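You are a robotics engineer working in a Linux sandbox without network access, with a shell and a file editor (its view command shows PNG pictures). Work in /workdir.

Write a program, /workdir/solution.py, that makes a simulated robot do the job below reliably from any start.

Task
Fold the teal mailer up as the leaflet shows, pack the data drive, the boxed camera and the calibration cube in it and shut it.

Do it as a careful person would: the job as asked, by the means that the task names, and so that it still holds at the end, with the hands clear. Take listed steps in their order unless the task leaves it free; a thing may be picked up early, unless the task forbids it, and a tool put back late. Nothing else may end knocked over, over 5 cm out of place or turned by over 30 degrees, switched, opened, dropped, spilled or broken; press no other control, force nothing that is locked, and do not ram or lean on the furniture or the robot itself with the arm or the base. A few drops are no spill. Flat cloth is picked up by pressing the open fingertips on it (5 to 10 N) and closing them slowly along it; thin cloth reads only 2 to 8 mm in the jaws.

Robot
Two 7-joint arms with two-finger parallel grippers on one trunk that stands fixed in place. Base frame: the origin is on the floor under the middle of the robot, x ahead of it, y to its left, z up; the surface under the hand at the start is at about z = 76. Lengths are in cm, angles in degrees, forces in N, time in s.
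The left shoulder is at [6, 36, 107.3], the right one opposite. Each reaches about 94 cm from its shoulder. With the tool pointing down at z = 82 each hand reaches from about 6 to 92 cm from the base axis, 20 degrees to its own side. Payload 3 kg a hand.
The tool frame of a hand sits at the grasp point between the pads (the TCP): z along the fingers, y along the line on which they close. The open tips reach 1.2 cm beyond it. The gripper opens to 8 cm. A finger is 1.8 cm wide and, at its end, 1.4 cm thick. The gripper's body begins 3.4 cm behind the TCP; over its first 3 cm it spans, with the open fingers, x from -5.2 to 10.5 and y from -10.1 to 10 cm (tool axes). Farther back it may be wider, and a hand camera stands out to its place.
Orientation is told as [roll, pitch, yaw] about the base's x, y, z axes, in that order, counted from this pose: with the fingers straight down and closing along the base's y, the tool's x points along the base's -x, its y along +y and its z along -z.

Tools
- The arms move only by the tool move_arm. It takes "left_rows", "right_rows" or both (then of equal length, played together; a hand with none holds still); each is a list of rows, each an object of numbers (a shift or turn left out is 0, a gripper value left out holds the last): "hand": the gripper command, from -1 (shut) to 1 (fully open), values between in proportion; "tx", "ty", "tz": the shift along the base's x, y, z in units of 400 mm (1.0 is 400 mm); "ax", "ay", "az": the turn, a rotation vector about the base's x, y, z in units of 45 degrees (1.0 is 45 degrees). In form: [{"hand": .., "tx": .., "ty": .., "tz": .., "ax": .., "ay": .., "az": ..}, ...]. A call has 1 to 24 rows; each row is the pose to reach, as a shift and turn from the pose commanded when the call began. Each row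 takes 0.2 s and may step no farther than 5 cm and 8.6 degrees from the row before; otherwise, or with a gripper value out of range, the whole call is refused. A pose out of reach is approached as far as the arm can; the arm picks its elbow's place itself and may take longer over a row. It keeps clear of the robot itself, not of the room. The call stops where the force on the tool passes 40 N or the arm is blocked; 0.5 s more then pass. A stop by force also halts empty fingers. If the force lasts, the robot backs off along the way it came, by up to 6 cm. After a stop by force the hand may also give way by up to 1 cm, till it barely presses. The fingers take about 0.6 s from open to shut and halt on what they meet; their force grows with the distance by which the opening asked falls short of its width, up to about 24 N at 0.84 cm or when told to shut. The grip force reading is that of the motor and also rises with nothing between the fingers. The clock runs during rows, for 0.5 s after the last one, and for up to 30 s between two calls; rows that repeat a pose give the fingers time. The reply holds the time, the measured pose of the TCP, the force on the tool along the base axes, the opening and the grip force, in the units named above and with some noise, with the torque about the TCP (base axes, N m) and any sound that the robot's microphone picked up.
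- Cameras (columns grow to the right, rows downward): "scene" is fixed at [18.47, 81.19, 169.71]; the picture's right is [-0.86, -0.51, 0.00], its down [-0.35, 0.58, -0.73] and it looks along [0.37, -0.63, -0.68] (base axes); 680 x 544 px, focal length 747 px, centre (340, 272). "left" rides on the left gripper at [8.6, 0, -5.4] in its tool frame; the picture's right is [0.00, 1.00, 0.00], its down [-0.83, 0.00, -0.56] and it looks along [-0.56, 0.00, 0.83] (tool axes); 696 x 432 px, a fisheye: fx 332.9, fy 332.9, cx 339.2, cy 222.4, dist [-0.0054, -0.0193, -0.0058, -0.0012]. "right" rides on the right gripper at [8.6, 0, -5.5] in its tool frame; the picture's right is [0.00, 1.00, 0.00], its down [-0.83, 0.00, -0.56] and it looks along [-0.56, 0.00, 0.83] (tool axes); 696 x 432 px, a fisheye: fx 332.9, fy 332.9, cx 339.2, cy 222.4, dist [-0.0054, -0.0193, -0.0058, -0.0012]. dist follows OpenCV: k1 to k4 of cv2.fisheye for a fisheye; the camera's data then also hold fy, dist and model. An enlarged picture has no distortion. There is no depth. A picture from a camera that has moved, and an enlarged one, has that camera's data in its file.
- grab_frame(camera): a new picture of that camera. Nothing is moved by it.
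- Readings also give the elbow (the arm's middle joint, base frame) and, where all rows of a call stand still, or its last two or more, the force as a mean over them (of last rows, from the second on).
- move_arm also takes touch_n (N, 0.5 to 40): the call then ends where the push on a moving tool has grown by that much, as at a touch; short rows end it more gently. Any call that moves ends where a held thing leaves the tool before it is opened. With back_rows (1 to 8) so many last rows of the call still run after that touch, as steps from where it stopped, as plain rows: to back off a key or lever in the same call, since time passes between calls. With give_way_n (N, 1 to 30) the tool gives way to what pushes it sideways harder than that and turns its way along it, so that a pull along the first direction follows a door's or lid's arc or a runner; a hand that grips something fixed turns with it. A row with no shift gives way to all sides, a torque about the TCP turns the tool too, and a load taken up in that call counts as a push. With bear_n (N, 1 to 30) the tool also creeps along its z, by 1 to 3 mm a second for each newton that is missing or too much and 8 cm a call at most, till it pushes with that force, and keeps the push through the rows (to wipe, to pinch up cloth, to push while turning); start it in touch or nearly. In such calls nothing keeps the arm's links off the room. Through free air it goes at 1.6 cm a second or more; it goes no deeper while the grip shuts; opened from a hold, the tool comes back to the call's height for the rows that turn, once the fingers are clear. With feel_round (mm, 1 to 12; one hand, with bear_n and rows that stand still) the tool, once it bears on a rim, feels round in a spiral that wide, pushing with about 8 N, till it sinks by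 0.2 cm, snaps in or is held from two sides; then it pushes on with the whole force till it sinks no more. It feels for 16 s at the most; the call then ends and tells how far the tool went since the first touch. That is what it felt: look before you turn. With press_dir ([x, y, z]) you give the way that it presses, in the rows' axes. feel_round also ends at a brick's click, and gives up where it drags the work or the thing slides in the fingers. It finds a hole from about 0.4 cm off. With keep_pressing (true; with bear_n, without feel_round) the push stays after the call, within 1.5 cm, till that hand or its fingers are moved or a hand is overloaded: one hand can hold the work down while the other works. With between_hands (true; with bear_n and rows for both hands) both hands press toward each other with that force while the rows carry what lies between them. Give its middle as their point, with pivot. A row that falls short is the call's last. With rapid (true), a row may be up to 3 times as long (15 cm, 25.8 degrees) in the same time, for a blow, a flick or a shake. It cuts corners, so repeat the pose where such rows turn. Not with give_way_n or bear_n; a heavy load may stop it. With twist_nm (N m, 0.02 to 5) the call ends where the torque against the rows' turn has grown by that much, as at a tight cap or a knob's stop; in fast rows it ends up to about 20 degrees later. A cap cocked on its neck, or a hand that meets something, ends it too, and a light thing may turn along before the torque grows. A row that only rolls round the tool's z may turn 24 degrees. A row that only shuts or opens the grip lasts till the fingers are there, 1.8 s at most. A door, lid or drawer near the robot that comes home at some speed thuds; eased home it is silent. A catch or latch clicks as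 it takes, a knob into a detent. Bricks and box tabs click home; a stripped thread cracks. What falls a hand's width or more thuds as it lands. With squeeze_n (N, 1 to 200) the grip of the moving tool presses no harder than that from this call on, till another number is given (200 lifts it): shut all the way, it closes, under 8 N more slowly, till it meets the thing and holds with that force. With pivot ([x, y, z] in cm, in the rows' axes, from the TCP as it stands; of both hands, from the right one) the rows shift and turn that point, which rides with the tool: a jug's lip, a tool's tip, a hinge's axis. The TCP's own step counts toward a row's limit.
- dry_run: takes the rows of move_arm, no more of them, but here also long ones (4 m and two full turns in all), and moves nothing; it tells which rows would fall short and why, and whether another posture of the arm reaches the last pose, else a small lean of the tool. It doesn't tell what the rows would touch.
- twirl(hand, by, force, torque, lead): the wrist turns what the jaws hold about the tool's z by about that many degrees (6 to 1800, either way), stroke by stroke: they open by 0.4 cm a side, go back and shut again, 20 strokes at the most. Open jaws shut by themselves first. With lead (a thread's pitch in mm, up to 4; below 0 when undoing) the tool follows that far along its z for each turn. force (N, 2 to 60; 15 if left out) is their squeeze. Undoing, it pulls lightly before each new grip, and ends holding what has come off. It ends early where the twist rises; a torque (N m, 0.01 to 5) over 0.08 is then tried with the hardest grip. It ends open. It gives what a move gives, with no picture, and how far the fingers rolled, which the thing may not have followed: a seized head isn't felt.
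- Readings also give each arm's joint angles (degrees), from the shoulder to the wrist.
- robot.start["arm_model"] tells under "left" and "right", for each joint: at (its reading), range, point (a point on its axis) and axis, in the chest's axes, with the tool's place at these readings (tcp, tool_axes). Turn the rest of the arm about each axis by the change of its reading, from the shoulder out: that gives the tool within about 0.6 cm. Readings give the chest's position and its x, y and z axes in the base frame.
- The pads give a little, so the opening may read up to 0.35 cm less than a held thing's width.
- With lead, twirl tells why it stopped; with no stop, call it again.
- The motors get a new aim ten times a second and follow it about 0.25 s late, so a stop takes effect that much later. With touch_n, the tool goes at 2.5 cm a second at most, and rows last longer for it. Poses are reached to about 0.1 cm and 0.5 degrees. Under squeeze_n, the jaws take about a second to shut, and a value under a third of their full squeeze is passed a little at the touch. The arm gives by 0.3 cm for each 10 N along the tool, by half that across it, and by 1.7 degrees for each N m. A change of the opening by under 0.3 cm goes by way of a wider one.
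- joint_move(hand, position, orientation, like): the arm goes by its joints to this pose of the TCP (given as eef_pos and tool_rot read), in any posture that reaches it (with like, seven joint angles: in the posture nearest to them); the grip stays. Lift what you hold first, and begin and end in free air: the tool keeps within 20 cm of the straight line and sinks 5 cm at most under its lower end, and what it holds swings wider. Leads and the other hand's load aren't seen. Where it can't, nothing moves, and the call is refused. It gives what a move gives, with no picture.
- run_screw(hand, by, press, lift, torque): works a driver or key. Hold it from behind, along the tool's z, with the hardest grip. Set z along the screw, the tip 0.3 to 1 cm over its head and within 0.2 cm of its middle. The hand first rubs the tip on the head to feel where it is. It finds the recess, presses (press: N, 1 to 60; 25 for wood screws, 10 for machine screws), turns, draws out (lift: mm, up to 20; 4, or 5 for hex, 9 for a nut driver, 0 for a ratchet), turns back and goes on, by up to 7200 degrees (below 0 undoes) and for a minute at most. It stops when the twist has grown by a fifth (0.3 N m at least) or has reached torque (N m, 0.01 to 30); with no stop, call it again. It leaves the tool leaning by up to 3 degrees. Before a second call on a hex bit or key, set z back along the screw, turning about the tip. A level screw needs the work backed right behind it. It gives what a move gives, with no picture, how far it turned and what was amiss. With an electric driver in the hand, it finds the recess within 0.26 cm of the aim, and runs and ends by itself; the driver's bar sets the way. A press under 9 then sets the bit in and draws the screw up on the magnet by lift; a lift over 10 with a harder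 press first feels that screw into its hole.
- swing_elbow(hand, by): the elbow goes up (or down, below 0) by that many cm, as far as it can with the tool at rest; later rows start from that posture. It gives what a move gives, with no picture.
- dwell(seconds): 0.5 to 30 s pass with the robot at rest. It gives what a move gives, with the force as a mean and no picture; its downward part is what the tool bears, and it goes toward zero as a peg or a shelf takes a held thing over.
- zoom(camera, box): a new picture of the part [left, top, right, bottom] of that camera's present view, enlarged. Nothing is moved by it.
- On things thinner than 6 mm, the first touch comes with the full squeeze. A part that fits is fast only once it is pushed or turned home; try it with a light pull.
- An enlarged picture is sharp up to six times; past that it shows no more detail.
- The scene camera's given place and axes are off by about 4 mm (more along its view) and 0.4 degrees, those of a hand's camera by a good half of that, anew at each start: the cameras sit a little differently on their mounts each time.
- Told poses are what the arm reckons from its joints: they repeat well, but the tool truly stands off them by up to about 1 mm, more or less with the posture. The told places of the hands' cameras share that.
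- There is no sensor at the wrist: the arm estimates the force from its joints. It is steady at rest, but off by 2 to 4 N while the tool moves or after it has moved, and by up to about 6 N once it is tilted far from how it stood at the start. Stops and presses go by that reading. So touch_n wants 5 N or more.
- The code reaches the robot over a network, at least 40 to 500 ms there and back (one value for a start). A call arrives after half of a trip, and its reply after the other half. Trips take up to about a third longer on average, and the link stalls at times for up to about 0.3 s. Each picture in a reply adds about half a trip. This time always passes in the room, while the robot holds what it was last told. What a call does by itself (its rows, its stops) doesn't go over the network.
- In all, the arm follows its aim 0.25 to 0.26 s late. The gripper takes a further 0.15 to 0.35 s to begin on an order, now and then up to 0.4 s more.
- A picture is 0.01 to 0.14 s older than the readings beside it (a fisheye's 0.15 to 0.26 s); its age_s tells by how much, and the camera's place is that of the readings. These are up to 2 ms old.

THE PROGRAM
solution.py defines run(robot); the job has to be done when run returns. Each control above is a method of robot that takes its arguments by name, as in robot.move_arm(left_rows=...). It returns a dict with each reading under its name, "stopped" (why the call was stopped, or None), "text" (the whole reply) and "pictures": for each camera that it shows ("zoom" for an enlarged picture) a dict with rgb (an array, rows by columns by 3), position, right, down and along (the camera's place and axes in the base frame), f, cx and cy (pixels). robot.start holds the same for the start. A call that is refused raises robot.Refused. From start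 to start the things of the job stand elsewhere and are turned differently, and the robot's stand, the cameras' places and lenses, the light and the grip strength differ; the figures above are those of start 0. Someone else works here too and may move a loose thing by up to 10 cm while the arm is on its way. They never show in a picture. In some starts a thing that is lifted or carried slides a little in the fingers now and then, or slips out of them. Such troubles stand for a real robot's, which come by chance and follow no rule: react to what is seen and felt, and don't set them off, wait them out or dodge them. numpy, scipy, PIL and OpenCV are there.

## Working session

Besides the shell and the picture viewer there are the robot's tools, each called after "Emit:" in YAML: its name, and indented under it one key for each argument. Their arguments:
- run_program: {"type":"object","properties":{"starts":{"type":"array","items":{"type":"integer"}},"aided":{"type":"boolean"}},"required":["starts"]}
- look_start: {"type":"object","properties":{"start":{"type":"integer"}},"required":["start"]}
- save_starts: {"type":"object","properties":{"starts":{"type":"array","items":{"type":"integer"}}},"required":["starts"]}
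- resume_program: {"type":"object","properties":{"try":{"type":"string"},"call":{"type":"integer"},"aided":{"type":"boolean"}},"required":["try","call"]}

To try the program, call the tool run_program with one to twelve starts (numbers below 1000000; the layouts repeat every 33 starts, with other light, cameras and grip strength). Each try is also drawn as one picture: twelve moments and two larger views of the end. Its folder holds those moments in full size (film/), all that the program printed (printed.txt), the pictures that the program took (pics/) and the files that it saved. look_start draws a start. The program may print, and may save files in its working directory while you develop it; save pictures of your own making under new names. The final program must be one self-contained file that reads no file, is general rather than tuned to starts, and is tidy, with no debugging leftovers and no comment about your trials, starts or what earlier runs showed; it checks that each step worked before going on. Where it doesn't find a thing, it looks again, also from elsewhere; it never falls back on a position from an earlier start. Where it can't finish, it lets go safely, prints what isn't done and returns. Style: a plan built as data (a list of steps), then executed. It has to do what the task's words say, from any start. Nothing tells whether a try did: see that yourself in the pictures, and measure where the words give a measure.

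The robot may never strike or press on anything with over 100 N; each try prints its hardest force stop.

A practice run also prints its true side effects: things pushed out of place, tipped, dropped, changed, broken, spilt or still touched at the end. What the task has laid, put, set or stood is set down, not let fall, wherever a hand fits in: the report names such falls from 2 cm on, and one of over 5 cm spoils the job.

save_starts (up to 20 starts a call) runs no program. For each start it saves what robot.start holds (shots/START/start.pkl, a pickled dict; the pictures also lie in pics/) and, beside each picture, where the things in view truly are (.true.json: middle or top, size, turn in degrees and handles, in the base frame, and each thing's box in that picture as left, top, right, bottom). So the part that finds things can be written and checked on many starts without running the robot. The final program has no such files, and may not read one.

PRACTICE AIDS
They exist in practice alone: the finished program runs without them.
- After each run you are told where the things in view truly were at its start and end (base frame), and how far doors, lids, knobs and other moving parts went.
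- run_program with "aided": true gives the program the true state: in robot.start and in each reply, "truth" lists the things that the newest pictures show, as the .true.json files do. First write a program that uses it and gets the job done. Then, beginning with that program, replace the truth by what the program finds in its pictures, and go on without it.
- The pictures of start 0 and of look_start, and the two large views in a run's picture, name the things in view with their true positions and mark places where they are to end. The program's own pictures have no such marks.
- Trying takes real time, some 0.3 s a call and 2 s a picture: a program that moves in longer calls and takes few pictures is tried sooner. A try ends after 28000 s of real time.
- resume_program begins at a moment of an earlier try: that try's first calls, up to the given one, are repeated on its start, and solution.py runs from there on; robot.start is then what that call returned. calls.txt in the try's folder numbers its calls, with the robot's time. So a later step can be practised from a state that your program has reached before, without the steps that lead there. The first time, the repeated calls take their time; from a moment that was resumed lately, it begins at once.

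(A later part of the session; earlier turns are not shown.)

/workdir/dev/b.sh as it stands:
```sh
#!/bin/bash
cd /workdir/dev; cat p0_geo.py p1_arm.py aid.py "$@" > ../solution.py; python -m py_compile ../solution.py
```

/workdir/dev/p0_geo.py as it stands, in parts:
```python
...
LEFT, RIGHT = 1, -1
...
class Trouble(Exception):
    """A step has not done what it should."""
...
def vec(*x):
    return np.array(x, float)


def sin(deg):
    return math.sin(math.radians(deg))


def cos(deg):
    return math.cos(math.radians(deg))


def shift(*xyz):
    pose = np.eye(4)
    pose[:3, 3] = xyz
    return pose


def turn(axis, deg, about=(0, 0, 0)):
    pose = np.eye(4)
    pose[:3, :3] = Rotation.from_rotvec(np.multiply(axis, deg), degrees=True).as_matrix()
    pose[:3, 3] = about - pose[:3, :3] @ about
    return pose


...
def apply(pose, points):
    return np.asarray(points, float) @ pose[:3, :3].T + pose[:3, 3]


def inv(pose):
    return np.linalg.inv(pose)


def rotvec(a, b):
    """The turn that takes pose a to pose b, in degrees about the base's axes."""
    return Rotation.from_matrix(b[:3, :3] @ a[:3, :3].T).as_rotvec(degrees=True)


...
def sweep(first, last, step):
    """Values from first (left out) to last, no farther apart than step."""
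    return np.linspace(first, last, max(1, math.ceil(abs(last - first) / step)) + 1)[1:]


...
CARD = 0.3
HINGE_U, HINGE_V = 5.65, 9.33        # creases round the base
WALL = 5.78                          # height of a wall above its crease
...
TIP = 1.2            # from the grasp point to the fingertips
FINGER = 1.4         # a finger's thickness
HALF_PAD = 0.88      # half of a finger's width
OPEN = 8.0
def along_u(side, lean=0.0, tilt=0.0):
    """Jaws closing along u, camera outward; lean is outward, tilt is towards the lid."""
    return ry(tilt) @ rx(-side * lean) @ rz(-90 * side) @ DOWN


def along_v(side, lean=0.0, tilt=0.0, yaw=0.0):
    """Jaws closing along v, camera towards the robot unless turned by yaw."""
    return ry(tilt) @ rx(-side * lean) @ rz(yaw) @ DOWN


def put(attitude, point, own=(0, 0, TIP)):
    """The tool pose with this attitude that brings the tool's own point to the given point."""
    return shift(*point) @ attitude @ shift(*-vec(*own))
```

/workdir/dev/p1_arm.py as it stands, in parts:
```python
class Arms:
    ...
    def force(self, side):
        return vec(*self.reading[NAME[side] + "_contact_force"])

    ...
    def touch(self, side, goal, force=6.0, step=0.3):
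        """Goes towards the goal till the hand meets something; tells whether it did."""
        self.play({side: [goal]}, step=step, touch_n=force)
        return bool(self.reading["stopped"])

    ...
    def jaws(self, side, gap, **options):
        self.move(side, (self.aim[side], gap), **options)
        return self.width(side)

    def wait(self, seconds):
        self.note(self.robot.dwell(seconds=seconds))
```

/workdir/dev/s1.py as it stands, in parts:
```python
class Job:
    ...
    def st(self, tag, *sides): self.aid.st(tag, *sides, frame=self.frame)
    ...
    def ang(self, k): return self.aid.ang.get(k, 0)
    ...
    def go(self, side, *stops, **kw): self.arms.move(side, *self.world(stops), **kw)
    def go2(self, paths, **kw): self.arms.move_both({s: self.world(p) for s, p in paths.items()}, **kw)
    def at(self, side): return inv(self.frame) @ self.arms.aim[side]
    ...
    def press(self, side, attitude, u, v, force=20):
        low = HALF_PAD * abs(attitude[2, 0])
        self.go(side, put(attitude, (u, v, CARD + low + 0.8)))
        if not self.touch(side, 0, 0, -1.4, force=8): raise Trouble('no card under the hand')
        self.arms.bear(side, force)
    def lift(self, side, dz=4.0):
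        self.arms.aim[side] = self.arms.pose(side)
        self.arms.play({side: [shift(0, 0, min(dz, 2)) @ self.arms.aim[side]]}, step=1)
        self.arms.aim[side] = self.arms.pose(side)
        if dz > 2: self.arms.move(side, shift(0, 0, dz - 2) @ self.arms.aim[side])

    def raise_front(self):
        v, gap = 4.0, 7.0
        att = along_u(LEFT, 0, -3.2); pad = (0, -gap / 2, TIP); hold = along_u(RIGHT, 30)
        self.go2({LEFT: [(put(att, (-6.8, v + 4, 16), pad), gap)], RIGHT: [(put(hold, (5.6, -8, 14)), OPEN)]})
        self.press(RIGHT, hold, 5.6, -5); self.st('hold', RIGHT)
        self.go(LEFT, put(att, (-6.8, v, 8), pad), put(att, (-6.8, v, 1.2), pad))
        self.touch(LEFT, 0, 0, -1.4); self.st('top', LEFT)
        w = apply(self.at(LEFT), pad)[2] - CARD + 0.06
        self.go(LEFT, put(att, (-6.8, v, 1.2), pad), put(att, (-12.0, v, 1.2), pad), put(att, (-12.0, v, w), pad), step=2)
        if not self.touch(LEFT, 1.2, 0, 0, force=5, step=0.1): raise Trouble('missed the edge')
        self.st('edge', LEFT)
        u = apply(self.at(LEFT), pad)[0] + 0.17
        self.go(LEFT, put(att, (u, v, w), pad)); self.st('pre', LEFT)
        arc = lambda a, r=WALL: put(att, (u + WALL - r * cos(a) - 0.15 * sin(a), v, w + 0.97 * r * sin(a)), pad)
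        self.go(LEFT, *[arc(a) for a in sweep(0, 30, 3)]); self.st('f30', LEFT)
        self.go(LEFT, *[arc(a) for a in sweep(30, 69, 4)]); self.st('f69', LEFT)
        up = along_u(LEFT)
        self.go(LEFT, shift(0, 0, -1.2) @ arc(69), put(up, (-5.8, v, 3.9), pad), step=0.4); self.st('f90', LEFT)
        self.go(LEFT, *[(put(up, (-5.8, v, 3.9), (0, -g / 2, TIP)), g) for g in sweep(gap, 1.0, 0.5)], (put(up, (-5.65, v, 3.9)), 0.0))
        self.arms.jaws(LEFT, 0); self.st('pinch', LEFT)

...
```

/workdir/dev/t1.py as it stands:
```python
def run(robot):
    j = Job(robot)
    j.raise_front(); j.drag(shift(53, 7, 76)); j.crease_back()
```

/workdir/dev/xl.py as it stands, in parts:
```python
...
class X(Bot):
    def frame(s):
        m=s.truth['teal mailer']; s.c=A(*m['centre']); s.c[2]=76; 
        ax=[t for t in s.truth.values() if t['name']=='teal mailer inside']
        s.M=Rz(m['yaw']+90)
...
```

Emit:
run_program:
  starts: [0]
  aided: true

```text
start 0: the program crashed; ended at 50 s after 24 calls; force stops 0; side effects: mailer back is still touched; picture: runs/015_start0/film.png
truly, at the start (base frame, cm): teal mailer middle [54.8, 1.2, 76.1], turned -105.0 degrees; data drive middle [54.7, -36.3, 77.3], turned -25.0 degrees; teal mailer inside top [55.1, 1.1, 76.3], turned -105.0 degrees; boxed camera middle [57.4, -29.3, 77.7], turned -18.0 degrees; calibration cube middle [52.2, -42.8, 77.8], turned -9.0 degrees; teal mailer left outer wall middle [58.0, 13.0, 76.1], turned to -0.0 degrees (shut 90.0, open 0.0); teal mailer left back ear middle [65.9, 10.0, 76.1], turned to 0.0 degrees (shut 90.0, open 0.0); teal mailer left wall top middle [58.9, 16.1, 76.1], turned to 0.0 degrees (shut 90.0, open 0.0); teal mailer left inner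 wall middle [59.7, 19.2, 76.1], turned to 0.0 degrees (shut 90.0, open 0.0); teal mailer left front ear middle [49.7, 14.5, 76.1], turned to -0.0 degrees (shut 90.0, open 0.0); teal mailer back wall middle [63.0, -1.1, 76.1], turned to -0.0 degrees (shut 90.0, open 0.0); teal mailer left lid wing middle [73.9, 6.6, 76.1], turned to 0.0 degrees (shut 90.0, open 0.0); teal mailer front wall middle [46.5, 3.5, 76.1], turned to 0.0 degrees (shut 90.0, open 0.0); teal mailer lid middle [71.1, -3.3, 76.1], turned to -0.0 degrees (shut 90.0, open 0.0); post tray middle [54.7, -36.3, 76.6], turned -21.0 degrees; teal mailer right back ear middle [59.8, -12.1, 76.1], turned to 0.0 degrees (shut 90.0, open 0.0)
truly, at the end (base frame, cm): teal mailer middle [54.9, 1.3, 76.2], turned -106.0 degrees; data drive middle [54.7, -36.3, 77.3], turned -25.0 degrees; teal mailer inside top [55.2, 1.2, 76.3], turned -106.0 degrees; boxed camera middle [57.4, -29.3, 77.7], turned -18.0 degrees; teal mailer back wall middle [63.1, -1.0, 76.1], turned to 0.0 degrees (shut 90.0, open 0.0); teal mailer left back ear middle [66.0, 10.1, 76.1], turned to 0.0 degrees (shut 90.0, open 0.0); teal mailer lid middle [71.2, -3.3, 76.2], turned to 0.0 degrees (shut 90.0, open 0.0); teal mailer left outer wall middle [58.1, 13.1, 76.2], turned to 0.0 degrees (shut 90.0, open 0.0); teal mailer right back ear middle [59.9, -12.0, 76.2], turned to 0.1 degrees (shut 90.0, open 0.0); teal mailer left front ear middle [49.8, 14.6, 76.2], turned to -0.0 degrees (shut 90.0, open 0.0); teal mailer left lid wing middle [74.0, 6.7, 76.2], turned to 0.0 degrees (shut 90.0, open 0.0); teal mailer front wall middle [46.7, 3.6, 76.2], turned to 0.0 degrees (shut 90.0, open 0.0); teal mailer right outer wall middle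 [51.6, -10.5, 76.2], turned to 0.0 degrees (shut 90.0, open 0.0); teal mailer left wall top middle [59.0, 16.2, 76.2], turned to -0.0 degrees (shut 90.0, open 0.0); teal mailer right lid wing middle [68.5, -13.2, 76.2], turned to 0.1 degrees (shut 90.0, open 0.0); teal mailer left inner wall middle [59.9, 19.3, 76.2], turned to -0.0 degrees (shut 90.0, open 0.0)
truly, parts that move: teal mailer left outer wall turns from 90 (shut) to 0 (open) degrees: -0 at the start, -0 to -0 on the way, 0 at the end; teal mailer left back ear turns from 90 (shut) to 0 (open) degrees: 0 at the start, 0 to 0 on the way, 0 at the end; teal mailer left wall top turns from 90 (shut) to 0 (open) degrees: 0 at the start, 0 to 0 on the way, -0 at the end; teal mailer left inner wall turns from 90 (shut) to 0 (open) degrees: 0 at the start, 0 to 0 on the way, -0 at the end; teal mailer left front ear turns from 90 (shut) to 0 (open) degrees: -0 at the start, -0 to -0 on the way, -0 at the end; teal mailer back wall turns from 90 (shut) to 0 (open) degrees: -0 at the start, -0 to -0 on the way, 0 at the end; teal mailer left lid wing turns from 90 (shut) to 0 (open) degrees: 0 at the start, 0 to 0 on the way, 0 at the end; teal mailer front wall turns from 90 (shut) to 0 (open) degrees: 0 at the start, 0 to 0 on the way, 0 at the end
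hold R[ 5.68 -5.6   1.78] F[-4. -3. 20.] g8.0 |  | d0.02,0.02,0.0
top L[-3.41  3.99  1.78] F[ 3.  2. -1.] g7.0 |  | d0.02,0.01,0.0
edge L[-8.39  3.95  1.47] F[ 2.  1. -1.] g7.0 |  | d0.03,0.02,0.0
pre L[-8.19  4.04  1.53] F[ 2. -1. -1.] g7.0 |  | d0.03,0.02,0.0
f30 L[-7.53  4.    4.34] F[ 1. -0. -4.] g7.0 |  | d0.03,0.02,0.0
f69 L[-4.67  4.08  6.73] F[ 1. -0. -2.] g7.0 |  | d0.03,0.02,0.0
f90 L[-2.26  3.99  5.05] F[ 1. -1. -3.] g7.0 |  | d0.03,0.02,0.0
pinch L[-5.62  4.01  5.08] F[ 2.  1. -1.] g0.0 |  | d0.03,0.02,0.0
drag L[-5.58  4.02  5.04] F[ 3. -0. -2.] g0.0 |  | d1.77,-5.78,-15.5
hold2 R[ 8.1  -6.18  1.68] F[-6. -3. 19.] g0.0 |  | d1.81,-5.74,-15.5
b15 L[-4.79  3.93  7.99] F[ 1.  0. -5.] g0.0 R[ 8.13 -6.16  1.68] F[-6. -3. 20.] g0.0 |  | d1.84,-5.74,-15.5
b40 L[-1.82  3.96 12.23] F[ 2. -2. -3.] g0.0 R[ 8.14 -6.15  1.68] F[-6. -3. 20.] g0.0 |  | d1.87,-5.73,-15.5
Traceback (most recent call last):
  File "solution.py", line 360, in run
    j.raise_front(); j.drag(shift(53, 7, 76)); j.crease_back()
                                               ~~~~~~~~~~~~~^^
  File "solution.py", line 353, in crease_back
    self.go(LEFT, *[tipped(x) for x in sweep(a, b, 3)]); self.st(f'b{b}', LEFT, RIGHT)
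    ~~~~~~~^^^^^^^^^^^^^^^^^^^^^^^^^^^^^^^^^^^^^^^^^^^^
  File "solution.py", line 303, in go
    def go(self, side, *stops, **kw): self.arms.move(side, *self.world(stops), **kw)
                                      ~~~~~~~~~~~~~~^^^^^^^^^^^^^^^^^^^^^^^^^^^^^^^^
  File "solution.py", line 219, in move
    self.move_both({side: stops}, **options)
    ~~~~~~~~~~~~~~^^^^^^^^^^^^^^^^^^^^^^^^^^
  File "solution.py", line 223, in move_both
    raise Trouble("an arm did not get where it was sent: " + (self.reading["stopped"] or "out of reach"))
<run_path>.Trouble: an arm did not get where it was sent: out of reach
```

```bash
cd /workdir/runs/015_start0; ls; cut -c1-260 calls.txt | sed -n '5,12p;22,26p'; cd /workdir/dev; python view.py ../runs/015_start0 lpf b40 edge
```

```text
calls.txt
film
film.png
pics
printed.txt
snaps.pkl
solution.py
5 10.4 s move_arm
6 12.4 s move_arm
7 14.9 s move_arm
8 16.3 s move_arm
9 17.4 s move_arm
10 20.1 s move_arm
11 23.0 s move_arm
12 25.8 s move_arm
22 45.7 s move_arm
23 48.4 s move_arm
24 50.2 s move_arm
```

View /tmp/m.png

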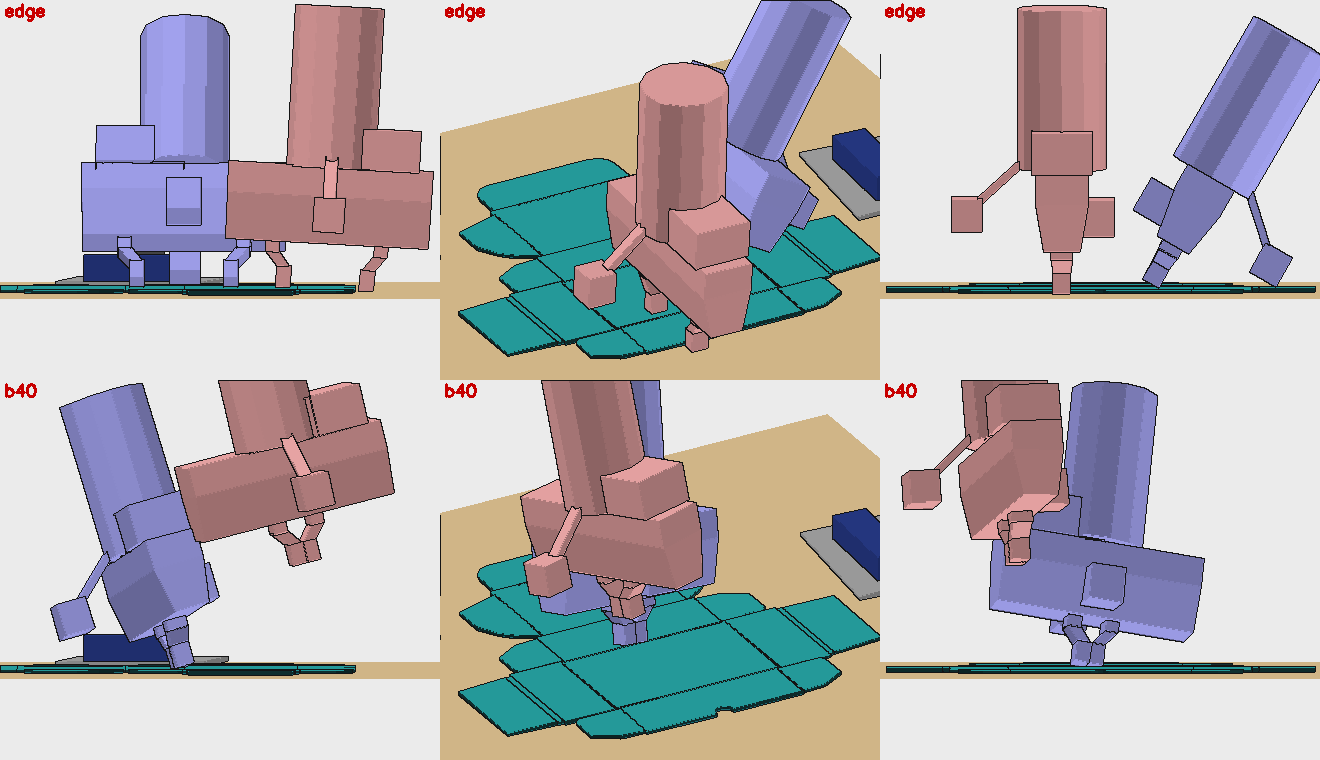

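```bash
cd /workdir/dev; python - <<'E'
import re
s=open('s1.py').read()
i=s.index('    def raise_front')
s=s[:i]+'''    def lowest(self, side, pose=None):
        pose = inv(self.frame) @ self.arms.pose(side) if pose is None else pose
        reach = self.arms.gap[side] / 2 + FINGER
        return min(apply(pose, (x, y, TIP))[2] for x in (-HALF_PAD, HALF_PAD) for y in (-reach, reach))

    def catch_edge(self, side, att, pad, edge, inward, inset):
        """Sets the pad against the cut edge of a flat flap with a light push; returns the pad's point."""
        spot = lambda d, w: put(att, edge + d * inward + vec(0, 0, w), pad)
        self.go(side, spot(inset, 6), spot(inset, 1.0))
        if not self.touch(side, 0, 0, -1.4, force=7): raise Trouble('no card')
        floor = self.lowest(side) - CARD
        w = floor + 0.09 - self.lowest(side, spot(0, 0))
        print('floor', round(floor, 3))
        self.go(side, spot(inset, 1.2), spot(-0.6, 1.2), spot(-0.6, w + 0.3), step=2)
        d, base = -0.6, None
        while d < 0.7:
            self.go(side, *[spot(d, w)] * 3)
            push = -inward @ self.frame[:3, :3].T @ self.arms.force(side)
            base = push if base is None else base
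            gap = self.lowest(side) - floor
            print(f'  d{d:.2f} push {push:.1f} gap {gap:.3f}')
            if push - base > 4.0:
                return edge + (d + (6.0 - push + base) / 35) * inward + vec(0, 0, w)
            w += 0.7 * (0.09 - gap)
            d += 0.12
        raise Trouble('missed the edge')

    def raise_front(self):
        v, gap, s = -6.0, OPEN, RIGHT
        att = along_u(s, 0, -1.8); pad = (0, -s * gap / 2, TIP); hold = along_u(-s, 15)
        self.go2({s: [(put(att, (-6.8, v - 4, 16), pad), gap)], -s: [(put(hold, (5.6, 6, 14)), OPEN)]})
        self.press(-s, hold, 5.6, 3); self.st('hold', -s)
        u, _, w = self.catch_edge(s, att, pad, vec(-11.43, v, 0), vec(1, 0, 0), 4.6); self.st('edge', s)
        arc = lambda a, r=WALL: put(att, (u + WALL - r * cos(a) - 0.15 * sin(a), v, w + 0.97 * r * sin(a)), pad)
        self.go(s, arc(0), *[arc(a) for a in sweep(0, 30, 3)]); self.st('f30', s)
        if self.ang('front') < 10: raise Trouble('not lifted')
        self.go(s, *[arc(a) for a in sweep(30, 69, 4)]); self.st('f69', s)
        up = along_u(s)
        self.go(s, shift(0, 0, -1.2) @ arc(69), put(up, (-5.8, v, 3.9), pad), step=0.4); self.st('f90', s)
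        self.go(s, *[(put(up, (-5.8, v, 3.9), (0, -s * g / 2, TIP)), g) for g in sweep(gap, 1.0, 0.5)], (put(up, (-5.65, v, 3.9)), 0.0))
        self.arms.jaws(s, 0); self.st('pinch', s)

    def drag(self, goal):
        self.lift(LEFT, 14)
        grip = self.at(RIGHT); self.frame = goal
        self.go(RIGHT, grip, step=1.0, swing=2.5); self.st('drag', RIGHT)

    def crease_back(self):
        s = RIGHT
        grip = self.at(s)
        hold = along_v(-s, 10, 15, 180)
        self.go(-s, (put(along_u(-s, 15), (10, 12, 14)), 0.0), put(hold, (10, 10, 14)), put(hold, (7.8, 7, 6)))
        self.press(-s, hold, 7.8, 7, 20); self.st('hold2', -s)
        def tipped(b):
            hinge = vec(-HINGE_U, 0, CARD / 2); now = apply(turn((0, 1, 0), b, vec(HINGE_U, 0, CARD / 2)), hinge)
            return shift(*(now - hinge)) @ turn((0, 1, 0), 0.3 * b, hinge) @ grip
        for a, b in ((0, 15), (15, 40), (40, 72)):
            self.go(s, *[tipped(x) for x in sweep(a, b, 3)]); self.st(f'b{b}', s, -s)
        self.arms.wait(4)
        self.go(s, *[tipped(x) for x in sweep(72, 38, 4)]); self.st('b38', s)
        self.lift(-s, 2); self.go(-s, put(hold, (12, 16, 16)), put(along_u(-s, 10), (8, 22, 22)))
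        self.go(s, *[tipped(x) for x in sweep(38, 0, 4)]); self.st('b0', s)
'''
open('s1.py','w').write(s)
s=open('p1_arm.py').read()
s=s.replace('''(self.reading["stopped"] or "out of reach"))''','''(self.reading["stopped"] or self.reading["text"][-400:]))''')
open('p1_arm.py','w').write(s)
E
./b.sh s1.py t1.py
```

```text
(no output)
```

Emit:
run_program:
  starts: [0]
  aided: true

```text
start 0: the program crashed; ended at 10 s after 5 calls; force stops 0; side effects: mailer is still touched; mailer back is still touched; picture: runs/016_start0/film.png
truly, at the start (base frame, cm): teal mailer middle [54.8, 1.2, 76.1], turned -105.0 degrees; data drive middle [54.7, -36.3, 77.3], turned -25.0 degrees; teal mailer inside top [55.1, 1.1, 76.3], turned -105.0 degrees; boxed camera middle [57.4, -29.3, 77.7], turned -18.0 degrees; calibration cube middle [52.2, -42.8, 77.8], turned -9.0 degrees; teal mailer left outer wall middle [58.0, 13.0, 76.1], turned to -0.0 degrees (shut 90.0, open 0.0); teal mailer left back ear middle [65.9, 10.0, 76.1], turned to 0.0 degrees (shut 90.0, open 0.0); teal mailer left wall top middle [58.9, 16.1, 76.1], turned to 0.0 degrees (shut 90.0, open 0.0); teal mailer left inner wall middle [59.7, 19.2, 76.1], turned to 0.0 degrees (shut 90.0, open 0.0); teal mailer left front ear middle [49.7, 14.5, 76.1], turned to -0.0 degrees (shut 90.0, open 0.0); teal mailer back wall middle [63.0, -1.1, 76.1], turned to -0.0 degrees (shut 90.0, open 0.0); teal mailer left lid wing middle [73.9, 6.6, 76.1], turned to 0.0 degrees (shut 90.0, open 0.0); teal mailer front wall middle [46.5, 3.5, 76.1], turned to 0.0 degrees (shut 90.0, open 0.0); teal mailer lid middle [71.1, -3.3, 76.1], turned to -0.0 degrees (shut 90.0, open 0.0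); post tray middle [54.7, -36.3, 76.6], turned -21.0 degrees; teal mailer right back ear middle [59.8, -12.1, 76.1], turned to 0.0 degrees (shut 90.0, open 0.0)
truly, at the end (base frame, cm): teal mailer middle [54.9, 1.2, 76.1], turned -106.0 degrees; data drive middle [54.7, -36.3, 77.3], turned -25.0 degrees; teal mailer inside top [55.2, 1.0, 76.3], turned -106.0 degrees; boxed camera middle [57.4, -29.3, 77.7], turned -18.0 degrees; teal mailer back wall middle [63.1, -1.1, 76.1], turned to -0.0 degrees (shut 90.0, open 0.0); teal mailer left back ear middle [66.0, 10.0, 76.2], turned to 0.0 degrees (shut 90.0, open 0.0); teal mailer left outer wall middle [58.1, 13.0, 76.1], turned to 0.0 degrees (shut 90.0, open 0.0); teal mailer lid middle [71.2, -3.4, 76.1], turned to 0.0 degrees (shut 90.0, open 0.0); teal mailer left lid wing middle [74.0, 6.6, 76.2], turned to 0.0 degrees (shut 90.0, open 0.0); teal mailer left wall top middle [59.0, 16.1, 76.2], turned to -0.0 degrees (shut 90.0, open 0.0); teal mailer right outer wall middle [51.6, -10.6, 76.1], turned to 0.0 degrees (shut 90.0, open 0.0); teal mailer front wall middle [46.7, 3.4, 76.2], turned to 0.0 degrees (shut 90.0, open 0.0); teal mailer right front ear middle [43.7, -7.7, 76.2], turned to -0.0 degrees (shut 90.0, open 0.0); teal mailer right back ear middle [59.9, -12.2, 76.2], turned to 0.0 degrees (shut 90.0, open 0.0); teal mailer right wall top middle [50.7, -13.8, 76.2], turned to -0.0 degrees (shut 90.0, open 0.0); teal mailer left front ear middle [49.8, 14.5, 76.1], turned to 0.0 degrees (shut 90.0, open 0.0)
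truly, parts that move: teal mailer left outer wall turns from 90 (shut) to 0 (open) degrees: -0 at the start, -0 to -0 on the way, 0 at the end; teal mailer left back ear turns from 90 (shut) to 0 (open) degrees: 0 at the start, 0 to 0 on the way, 0 at the end; teal mailer left wall top turns from 90 (shut) to 0 (open) degrees: 0 at the start, 0 to 0 on the way, -0 at the end; teal mailer left inner wall turns from 90 (shut) to 0 (open) degrees: 0 at the start, 0 to 0 on the way, -0 at the end; teal mailer left front ear turns from 90 (shut) to 0 (open) degrees: -0 at the start, -0 to -0 on the way, 0 at the end; teal mailer back wall turns from 90 (shut) to 0 (open) degrees: -0 at the start, -0 to -0 on the way, -0 at the end; teal mailer left lid wing turns from 90 (shut) to 0 (open) degrees: 0 at the start, 0 to 0 on the way, 0 at the end; teal mailer front wall turns from 90 (shut) to 0 (open) degrees: 0 at the start, 0 to 0 on the way, 0 at the end
hold L[5.69 3.28 1.66] F[-7. -1. 20.] g8.0 |  | d0.08,-0.00,-0.1
Traceback (most recent call last):
  File "solution.py", line 382, in run
    j.raise_front(); j.drag(shift(53, 7, 76)); j.crease_back()
    ~~~~~~~~~~~~~^^
  File "solution.py", line 350, in raise_front
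    u, _, w = self.catch_edge(s, att, pad, vec(-11.43, v, 0), vec(1, 0, 0), 4.6); self.st('edge', s)
              ~~~~~~~~~~~~~~~^^^^^^^^^^^^^^^^^^^^^^^^^^^^^^^^^^^^^^^^^^^^^^^^^^^
  File "solution.py", line 326, in catch_edge
    self.go(side, spot(inset, 6), spot(inset, 1.0))
    ~~~~~~~^^^^^^^^^^^^^^^^^^^^^^^^^^^^^^^^^^^^^^^^
  File "solution.py", line 303, in go
    def go(self, side, *stops, **kw): self.arms.move(side, *self.world(stops), **kw)
                                      ~~~~~~~~~~~~~~^^^^^^^^^^^^^^^^^^^^^^^^^^^^^^^^
  File "solution.py", line 219, in move
    self.move_both({side: stops}, **options)
    ~~~~~~~~~~~~~~^^^^^^^^^^^^^^^^^^^^^^^^^^
  File "solution.py", line 223, in move_both
    raise Trouble("an arm did not get where it was sent: " + (self.reading["stopped"] or self.reading["text"][-400:]))
<run_path>.Trouble: an arm did not get where it was sent: ngles: [21.9, 11.9, 12.3, 132.4, -6.7, 34.9, -35.1]
right_elbow: [18.71, -29.01, 136.59]
right hand out of reach, approached as far as the arm can: row 2 (row 2: the arm would meet the other arm; short by 3.4 cm and 0.0 degrees)
right joints allow a turn about the tool's z of: [0.0, -10.0]
chest position: [-0.05, -0.02, 107.29]
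chest axes: [[1.0, 0.0, 0.0004], [0.0, 1.0, 0.0], [-0.0004, 0.0, 1.0]]
```

```bash
cd /workdir/dev; cat > t2.py <<'E'
import re
def run(robot):
    j = Job(robot); j.frame = shift(55, 5, 86); a = j.arms
    def rows(side, poses):
        st = a.aim[side]
        return [dict(zip(("tx","ty","tz","ax","ay","az"), map(float, (*((j.frame@p)[:3,3]-st[:3,3])/40, *rotvec(st, j.frame@p)/45)))) for p in poses]
    for ln, L in (('U0', along_u(1,0)), ('U15', along_u(1,15)), ('V0', along_v(1))):
        j.go(RIGHT, put(along_u(-1), (0, -32, 0))); j.go(LEFT, put(L, (0, 0, 0)))
        for rn, R in (('U0', along_u(-1,0)), ('U15', along_u(-1,15)), ('V0', along_v(-1))):
            j.go(RIGHT, put(R, (0, -32, 0))); out = []
            for du, dw in ((0,0),(5,0),(-5,0),(-9,0),(-13,0),(-17,0),(0,5),(0,10)):
                ps = [put(R, (du, v, dw)) for v in (-32, -26, -22, -18, -14, -10, -6, -2)]
                t = robot.dry_run(right_rows=rows(RIGHT, ps))['text']
                m = re.findall(r'short by ([\d.]+)', t)
                out.append(f'({du},{dw}):{2+float(m[-1]):.1f}' if m else f'({du},{dw}):ok')
                if (ln, rn, du, dw) == ('U0','U0',0,0): print(t[-700:])
            print(ln, rn, *out)
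E
./b.sh s1.py t2.py
```

```text
(no output)
```

Emit:
run_program:
  starts: [0]
  aided: true

```text
start 0: the program ran to its end; ended at 55 s after 87 calls; force stops 0; side effects: none; picture: runs/017_start0/film.png
truly, at the start (base frame, cm): teal mailer middle [54.8, 1.2, 76.1], turned -105.0 degrees; data drive middle [54.7, -36.3, 77.3], turned -25.0 degrees; teal mailer inside top [55.1, 1.1, 76.3], turned -105.0 degrees; boxed camera middle [57.4, -29.3, 77.7], turned -18.0 degrees; calibration cube middle [52.2, -42.8, 77.8], turned -9.0 degrees; teal mailer left outer wall middle [58.0, 13.0, 76.1], turned to -0.0 degrees (shut 90.0, open 0.0); teal mailer left back ear middle [65.9, 10.0, 76.1], turned to 0.0 degrees (shut 90.0, open 0.0); teal mailer left wall top middle [58.9, 16.1, 76.1], turned to 0.0 degrees (shut 90.0, open 0.0); teal mailer left inner wall middle [59.7, 19.2, 76.1], turned to 0.0 degrees (shut 90.0, open 0.0); teal mailer left front ear middle [49.7, 14.5, 76.1], turned to -0.0 degrees (shut 90.0, open 0.0); teal mailer back wall middle [63.0, -1.1, 76.1], turned to -0.0 degrees (shut 90.0, open 0.0); teal mailer left lid wing middle [73.9, 6.6, 76.1], turned to 0.0 degrees (shut 90.0, open 0.0); teal mailer front wall middle [46.5, 3.5, 76.1], turned to 0.0 degrees (shut 90.0, open 0.0); teal mailer lid middle [71.1, -3.3, 76.1], turned to -0.0 degrees (shut 90.0, open 0.0); post tray middle [54.7, -36.3, 76.6], turned -21.0 degrees; teal mailer right back ear middle [59.8, -12.1, 76.1], turned to 0.0 degrees (shut 90.0, open 0.0)
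truly, at the end (base frame, cm): teal mailer middle [54.8, 1.2, 76.1], turned -105.0 degrees; data drive middle [54.7, -36.3, 77.3], turned -25.0 degrees; teal mailer inside top [55.1, 1.1, 76.3], turned -105.0 degrees; boxed camera middle [57.4, -29.3, 77.7], turned -18.0 degrees; calibration cube middle [52.2, -42.8, 77.8], turned -9.0 degrees; teal mailer left outer wall middle [58.0, 13.0, 76.1], turned to -0.0 degrees (shut 90.0, open 0.0); teal mailer front wall middle [46.5, 3.5, 76.1], turned to 0.0 degrees (shut 90.0, open 0.0); post tray middle [54.7, -36.3, 76.6], turned -21.0 degrees; teal mailer back wall middle [63.0, -1.1, 76.1], turned to -0.0 degrees (shut 90.0, open 0.0); teal mailer left front ear middle [49.7, 14.5, 76.1], turned to -0.0 degrees (shut 90.0, open 0.0); teal mailer right inner wall middle [49.8, -16.8, 76.1], turned to 0.0 degrees (shut 90.0, open 0.0); teal mailer left wall top middle [58.9, 16.1, 76.1], turned to 0.0 degrees (shut 90.0, open 0.0); teal mailer left back ear middle [65.9, 10.0, 76.1], turned to 0.0 degrees (shut 90.0, open 0.0); teal mailer right wall top middle [50.6, -13.7, 76.1], turned to 0.0 degrees (shut 90.0, open 0.0); teal mailer left inner wall middle [59.7, 19.2, 76.1], turned to 0.0 degrees (shut 90.0, open 0.0); teal mailer right back ear middle [59.8, -12.1, 76.1], turned to 0.0 degrees (shut 90.0, open 0.0)
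truly, parts that move: teal mailer left outer wall turns from 90 (shut) to 0 (open) degrees: -0 at the start, -0 to -0 on the way, -0 at the end; teal mailer left back ear turns from 90 (shut) to 0 (open) degrees: 0 at the start, 0 to 0 on the way, 0 at the end; teal mailer left wall top turns from 90 (shut) to 0 (open) degrees: 0 at the start, 0 to 0 on the way, 0 at the end; teal mailer left inner wall turns from 90 (shut) to 0 (open) degrees: 0 at the start, 0 to 0 on the way, 0 at the end; teal mailer left front ear turns from 90 (shut) to 0 (open) degrees: -0 at the start, -0 to -0 on the way, -0 at the end; teal mailer back wall turns from 90 (shut) to 0 (open) degrees: -0 at the start, -0 to -0 on the way, -0 at the end; teal mailer left lid wing turns from 90 (shut) to 0 (open) degrees: 0 at the start, 0 to 0 on the way, 0 at the end; teal mailer front wall turns from 90 (shut) to 0 (open) degrees: 0 at the start, 0 to 0 on the way, 0 at the end
right hand would fall short: row 7, 8 (row 7: the arm would meet the other arm; short by 3.8 cm and 0.0 degrees; no clear posture reaches the last pose from here; it does with the tool turned by [21.0, 21.0, 0.0] degrees about the base axes)
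U0 U0 (0,0):5.8 (5,0):4.0 (-5,0):3.9 (-9,0):6.1 (-13,0):2.5 (-17,0):4.6 (0,5):6.0 (0,10):6.1
U0 U15 (0,0):4.9 (5,0):4.0 (-5,0):3.8 (-9,0):6.0 (-13,0):5.0 (-17,0):3.5 (0,5):6.0 (0,10):4.4
U0 V0 (0,0):6.0 (5,0):4.0 (-5,0):4.0 (-9,0):6.1 (-13,0):2.5 (-17,0):4.6 (0,5):3.2 (0,10):3.2
U15 U0 (0,0):5.0 (5,0):3.9 (-5,0):3.9 (-9,0):4.1 (-13,0):4.0 (-17,0):6.0 (0,5):5.0 (0,10):5.5
U15 U15 (0,0):ok (5,0):ok (-5,0):ok (-9,0):2.5 (-13,0):2.6 (-17,0):ok (0,5):ok (0,10):3.6
U15 V0 (0,0):5.0 (5,0):4.0 (-5,0):3.0 (-9,0):4.1 (-13,0):4.0 (-17,0):6.0 (0,5):2.5 (0,10):2.5
V0 U0 (0,0):6.0 (5,0):3.8 (-5,0):6.0 (-9,0):3.6 (-13,0):4.0 (-17,0):6.1 (0,5):5.8 (0,10):6.0
V0 U15 (0,0):4.9 (5,0):4.0 (-5,0):4.9 (-9,0):6.1 (-13,0):2.4 (-17,0):4.8 (0,5):5.9 (0,10):4.4
V0 V0 (0,0):6.0 (5,0):3.9 (-5,0):5.9 (-9,0):3.6 (-13,0):4.0 (-17,0):6.1 (0,5):3.1 (0,10):3.2
```

```bash
cd /workdir/dev; python - <<'E'
s=open('t2.py').read()
s=s.replace("""m = re.findall(r'short by ([\\d.]+)', t)""","""m = re.findall(r'\\(row (\\d+):.*?short by ([\\d.]+)', t)""")
s=s.replace("{2+float(m[-1]):.1f}","{(32,26,22,18,14,10,6,2)[int(m[0][0])-1]+float(m[0][1]):.1f}")
s=s.replace("                if (ln, rn, du, dw) == ('U0','U0',0,0): print(t[-700:])\n","")
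s=s.replace("(('U0', along_u(1,0)), ('U15', along_u(1,15)), ('V0', along_v(1)))","(('U0', along_u(1,0)), ('U15', along_u(1,15)),('U25', along_u(1,25)))")
s=s.replace(", ('V0', along_v(-1)))",")")
open('t2.py','w').write(s)
E
./b.sh s1.py t2.py
```

```text
(no output)
```

Emit:
run_program:
  starts: [0]
  aided: false

```text
start 0: the program crashed; ended at 0 s after 0 calls; force stops 0; side effects: none; picture: runs/018_start0/film.png
truly, at the start (base frame, cm): teal mailer middle [54.8, 1.2, 76.1], turned -105.0 degrees; data drive middle [54.7, -36.3, 77.3], turned -25.0 degrees; teal mailer inside top [55.1, 1.1, 76.3], turned -105.0 degrees; boxed camera middle [57.4, -29.3, 77.7], turned -18.0 degrees; calibration cube middle [52.2, -42.8, 77.8], turned -9.0 degrees; teal mailer left outer wall middle [58.0, 13.0, 76.1], turned to -0.0 degrees (shut 90.0, open 0.0); teal mailer left back ear middle [65.9, 10.0, 76.1], turned to 0.0 degrees (shut 90.0, open 0.0); teal mailer left wall top middle [58.9, 16.1, 76.1], turned to 0.0 degrees (shut 90.0, open 0.0); teal mailer left inner wall middle [59.7, 19.2, 76.1], turned to 0.0 degrees (shut 90.0, open 0.0); teal mailer left front ear middle [49.7, 14.5, 76.1], turned to -0.0 degrees (shut 90.0, open 0.0); teal mailer back wall middle [63.0, -1.1, 76.1], turned to -0.0 degrees (shut 90.0, open 0.0); teal mailer left lid wing middle [73.9, 6.6, 76.1], turned to 0.0 degrees (shut 90.0, open 0.0); teal mailer front wall middle [46.5, 3.5, 76.1], turned to 0.0 degrees (shut 90.0, open 0.0); teal mailer lid middle [71.1, -3.3, 76.1], turned to -0.0 degrees (shut 90.0, open 0.0); post tray middle [54.7, -36.3, 76.6], turned -21.0 degrees; teal mailer right back ear middle [59.8, -12.1, 76.1], turned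 to 0.0 degrees (shut 90.0, open 0.0)
truly, at the end (base frame, cm): teal mailer middle [54.8, 1.2, 76.1], turned -105.0 degrees; data drive middle [54.7, -36.3, 77.3], turned -25.0 degrees; teal mailer inside top [55.1, 1.1, 76.3], turned -105.0 degrees; boxed camera middle [57.4, -29.3, 77.7], turned -18.0 degrees; calibration cube middle [52.2, -42.8, 77.8], turned -9.0 degrees; teal mailer left outer wall middle [58.0, 13.0, 76.1], turned to -0.0 degrees (shut 90.0, open 0.0); teal mailer left back ear middle [65.9, 10.0, 76.1], turned to 0.0 degrees (shut 90.0, open 0.0); teal mailer left wall top middle [58.9, 16.1, 76.1], turned to 0.0 degrees (shut 90.0, open 0.0); teal mailer left inner wall middle [59.7, 19.2, 76.1], turned to 0.0 degrees (shut 90.0, open 0.0); teal mailer left front ear middle [49.7, 14.5, 76.1], turned to -0.0 degrees (shut 90.0, open 0.0); teal mailer back wall middle [63.0, -1.1, 76.1], turned to -0.0 degrees (shut 90.0, open 0.0); teal mailer left lid wing middle [73.9, 6.6, 76.1], turned to 0.0 degrees (shut 90.0, open 0.0); teal mailer front wall middle [46.5, 3.5, 76.1], turned to 0.0 degrees (shut 90.0, open 0.0); teal mailer lid middle [71.1, -3.3, 76.1], turned to -0.0 degrees (shut 90.0, open 0.0); post tray middle [54.7, -36.3, 76.6], turned -21.0 degrees; teal mailer right back ear middle [59.8, -12.1, 76.1], turned to 0.0 degrees (shut 90.0, open 0.0)
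truly, parts that move: teal mailer left outer wall turns from 90 (shut) to 0 (open) degrees: -0 at the start, -0 to -0 on the way, -0 at the end; teal mailer left back ear turns from 90 (shut) to 0 (open) degrees: 0 at the start, 0 to 0 on the way, 0 at the end; teal mailer left wall top turns from 90 (shut) to 0 (open) degrees: 0 at the start, 0 to 0 on the way, 0 at the end; teal mailer left inner wall turns from 90 (shut) to 0 (open) degrees: 0 at the start, 0 to 0 on the way, 0 at the end; teal mailer left front ear turns from 90 (shut) to 0 (open) degrees: -0 at the start, -0 to -0 on the way, -0 at the end; teal mailer back wall turns from 90 (shut) to 0 (open) degrees: -0 at the start, -0 to -0 on the way, -0 at the end; teal mailer left lid wing turns from 90 (shut) to 0 (open) degrees: 0 at the start, 0 to 0 on the way, 0 at the end; teal mailer front wall turns from 90 (shut) to 0 (open) degrees: 0 at the start, 0 to 0 on the way, 0 at the end
Traceback (most recent call last):
  File "solution.py", line 382, in run
    j = Job(robot); j.frame = shift(55, 5, 86); a = j.arms
  File "solution.py", line 297, in __init__
    self.arms = Arms(robot); self.aid = Aid(self.arms); self.frame = self.aid.fit()
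                                                                     ~~~~~~~~~~~~^^
  File "solution.py", line 268, in fit
    m = s.T['teal mailer']; P = unfold(s.ang); a = []; b = []
        ~~~^^^^^^^^^^^^^^^
KeyError: 'teal mailer'
```

Emit:
run_program:
  starts: [0]
  aided: true

```text
start 0: the program ran to its end; ended at 32 s after 60 calls; force stops 0; side effects: none; picture: runs/019_start0/film.png
truly, at the start (base frame, cm): teal mailer middle [54.8, 1.2, 76.1], turned -105.0 degrees; data drive middle [54.7, -36.3, 77.3], turned -25.0 degrees; teal mailer inside top [55.1, 1.1, 76.3], turned -105.0 degrees; boxed camera middle [57.4, -29.3, 77.7], turned -18.0 degrees; calibration cube middle [52.2, -42.8, 77.8], turned -9.0 degrees; teal mailer left outer wall middle [58.0, 13.0, 76.1], turned to -0.0 degrees (shut 90.0, open 0.0); teal mailer left back ear middle [65.9, 10.0, 76.1], turned to 0.0 degrees (shut 90.0, open 0.0); teal mailer left wall top middle [58.9, 16.1, 76.1], turned to 0.0 degrees (shut 90.0, open 0.0); teal mailer left inner wall middle [59.7, 19.2, 76.1], turned to 0.0 degrees (shut 90.0, open 0.0); teal mailer left front ear middle [49.7, 14.5, 76.1], turned to -0.0 degrees (shut 90.0, open 0.0); teal mailer back wall middle [63.0, -1.1, 76.1], turned to -0.0 degrees (shut 90.0, open 0.0); teal mailer left lid wing middle [73.9, 6.6, 76.1], turned to 0.0 degrees (shut 90.0, open 0.0); teal mailer front wall middle [46.5, 3.5, 76.1], turned to 0.0 degrees (shut 90.0, open 0.0); teal mailer lid middle [71.1, -3.3, 76.1], turned to -0.0 degrees (shut 90.0, open 0.0); post tray middle [54.7, -36.3, 76.6], turned -21.0 degrees; teal mailer right back ear middle [59.8, -12.1, 76.1], turned to 0.0 degrees (shut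 90.0, open 0.0)
truly, at the end (base frame, cm): teal mailer middle [54.8, 1.2, 76.1], turned -105.0 degrees; data drive middle [54.7, -36.3, 77.3], turned -25.0 degrees; teal mailer inside top [55.1, 1.1, 76.3], turned -105.0 degrees; boxed camera middle [57.4, -29.3, 77.7], turned -18.0 degrees; teal mailer left outer wall middle [58.0, 13.0, 76.1], turned to -0.0 degrees (shut 90.0, open 0.0); teal mailer front wall middle [46.5, 3.5, 76.1], turned to 0.0 degrees (shut 90.0, open 0.0); post tray middle [54.7, -36.3, 76.6], turned -21.0 degrees; teal mailer back wall middle [63.0, -1.1, 76.1], turned to -0.0 degrees (shut 90.0, open 0.0); teal mailer left front ear middle [49.7, 14.5, 76.1], turned to -0.0 degrees (shut 90.0, open 0.0); teal mailer left wall top middle [58.9, 16.1, 76.1], turned to 0.0 degrees (shut 90.0, open 0.0); teal mailer right inner wall middle [49.8, -16.8, 76.1], turned to 0.0 degrees (shut 90.0, open 0.0); teal mailer left back ear middle [65.9, 10.0, 76.1], turned to 0.0 degrees (shut 90.0, open 0.0); teal mailer right wall top middle [50.6, -13.7, 76.1], turned to 0.0 degrees (shut 90.0, open 0.0); teal mailer left inner wall middle [59.7, 19.2, 76.1], turned to 0.0 degrees (shut 90.0, open 0.0); teal mailer right back ear middle [59.8, -12.1, 76.1], turned to 0.0 degrees (shut 90.0, open 0.0); teal mailer right outer wall middle [51.5, -10.6, 76.1], turned to -0.0 degrees (shut 90.0, open 0.0)
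truly, parts that move: teal mailer left outer wall turns from 90 (shut) to 0 (open) degrees: -0 at the start, -0 to -0 on the way, -0 at the end; teal mailer left back ear turns from 90 (shut) to 0 (open) degrees: 0 at the start, 0 to 0 on the way, 0 at the end; teal mailer left wall top turns from 90 (shut) to 0 (open) degrees: 0 at the start, 0 to 0 on the way, 0 at the end; teal mailer left inner wall turns from 90 (shut) to 0 (open) degrees: 0 at the start, 0 to 0 on the way, 0 at the end; teal mailer left front ear turns from 90 (shut) to 0 (open) degrees: -0 at the start, -0 to -0 on the way, -0 at the end; teal mailer back wall turns from 90 (shut) to 0 (open) degrees: -0 at the start, -0 to -0 on the way, -0 at the end; teal mailer left lid wing turns from 90 (shut) to 0 (open) degrees: 0 at the start, 0 to 0 on the way, 0 at the end; teal mailer front wall turns from 90 (shut) to 0 (open) degrees: 0 at the start, 0 to 0 on the way, 0 at the end
U0 U0 (0,0):9.8 (5,0):8.0 (-5,0):7.9 (-9,0):10.1 (-13,0):10.5 (-17,0):8.6 (0,5):10.0 (0,10):10.1
U0 U15 (0,0):4.9 (5,0):4.0 (-5,0):3.8 (-9,0):6.0 (-13,0):5.0 (-17,0):3.5 (0,5):6.0 (0,10):8.4
U15 U0 (0,0):5.0 (5,0):3.9 (-5,0):7.9 (-9,0):8.1 (-13,0):8.0 (-17,0):6.0 (0,5):5.0 (0,10):5.5
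U15 U15 (0,0):ok (5,0):ok (-5,0):ok (-9,0):2.5 (-13,0):2.6 (-17,0):ok (0,5):ok (0,10):3.6
U25 U0 (0,0):ok (5,0):ok (-5,0):5.5 (-9,0):6.9 (-13,0):6.3 (-17,0):3.6 (0,5):ok (0,10):3.9
U25 U15 (0,0):ok (5,0):ok (-5,0):ok (-9,0):ok (-13,0):ok (-17,0):ok (0,5):ok (0,10):ok
```

```bash
cd /workdir/dev; sed -i 's/hold = along_u(-s, 15)/hold = along_u(-s, 20)/; s/self.press(-s, hold, 5.6, 3)/self.press(-s, hold, 5.6, 5)/; s/(put(hold, (5.6, 6, 14)), OPEN)/(put(hold, (5.6, 8, 14)), OPEN)/' s1.py; ./b.sh s1.py t1.py
```

```text
(no output)
```

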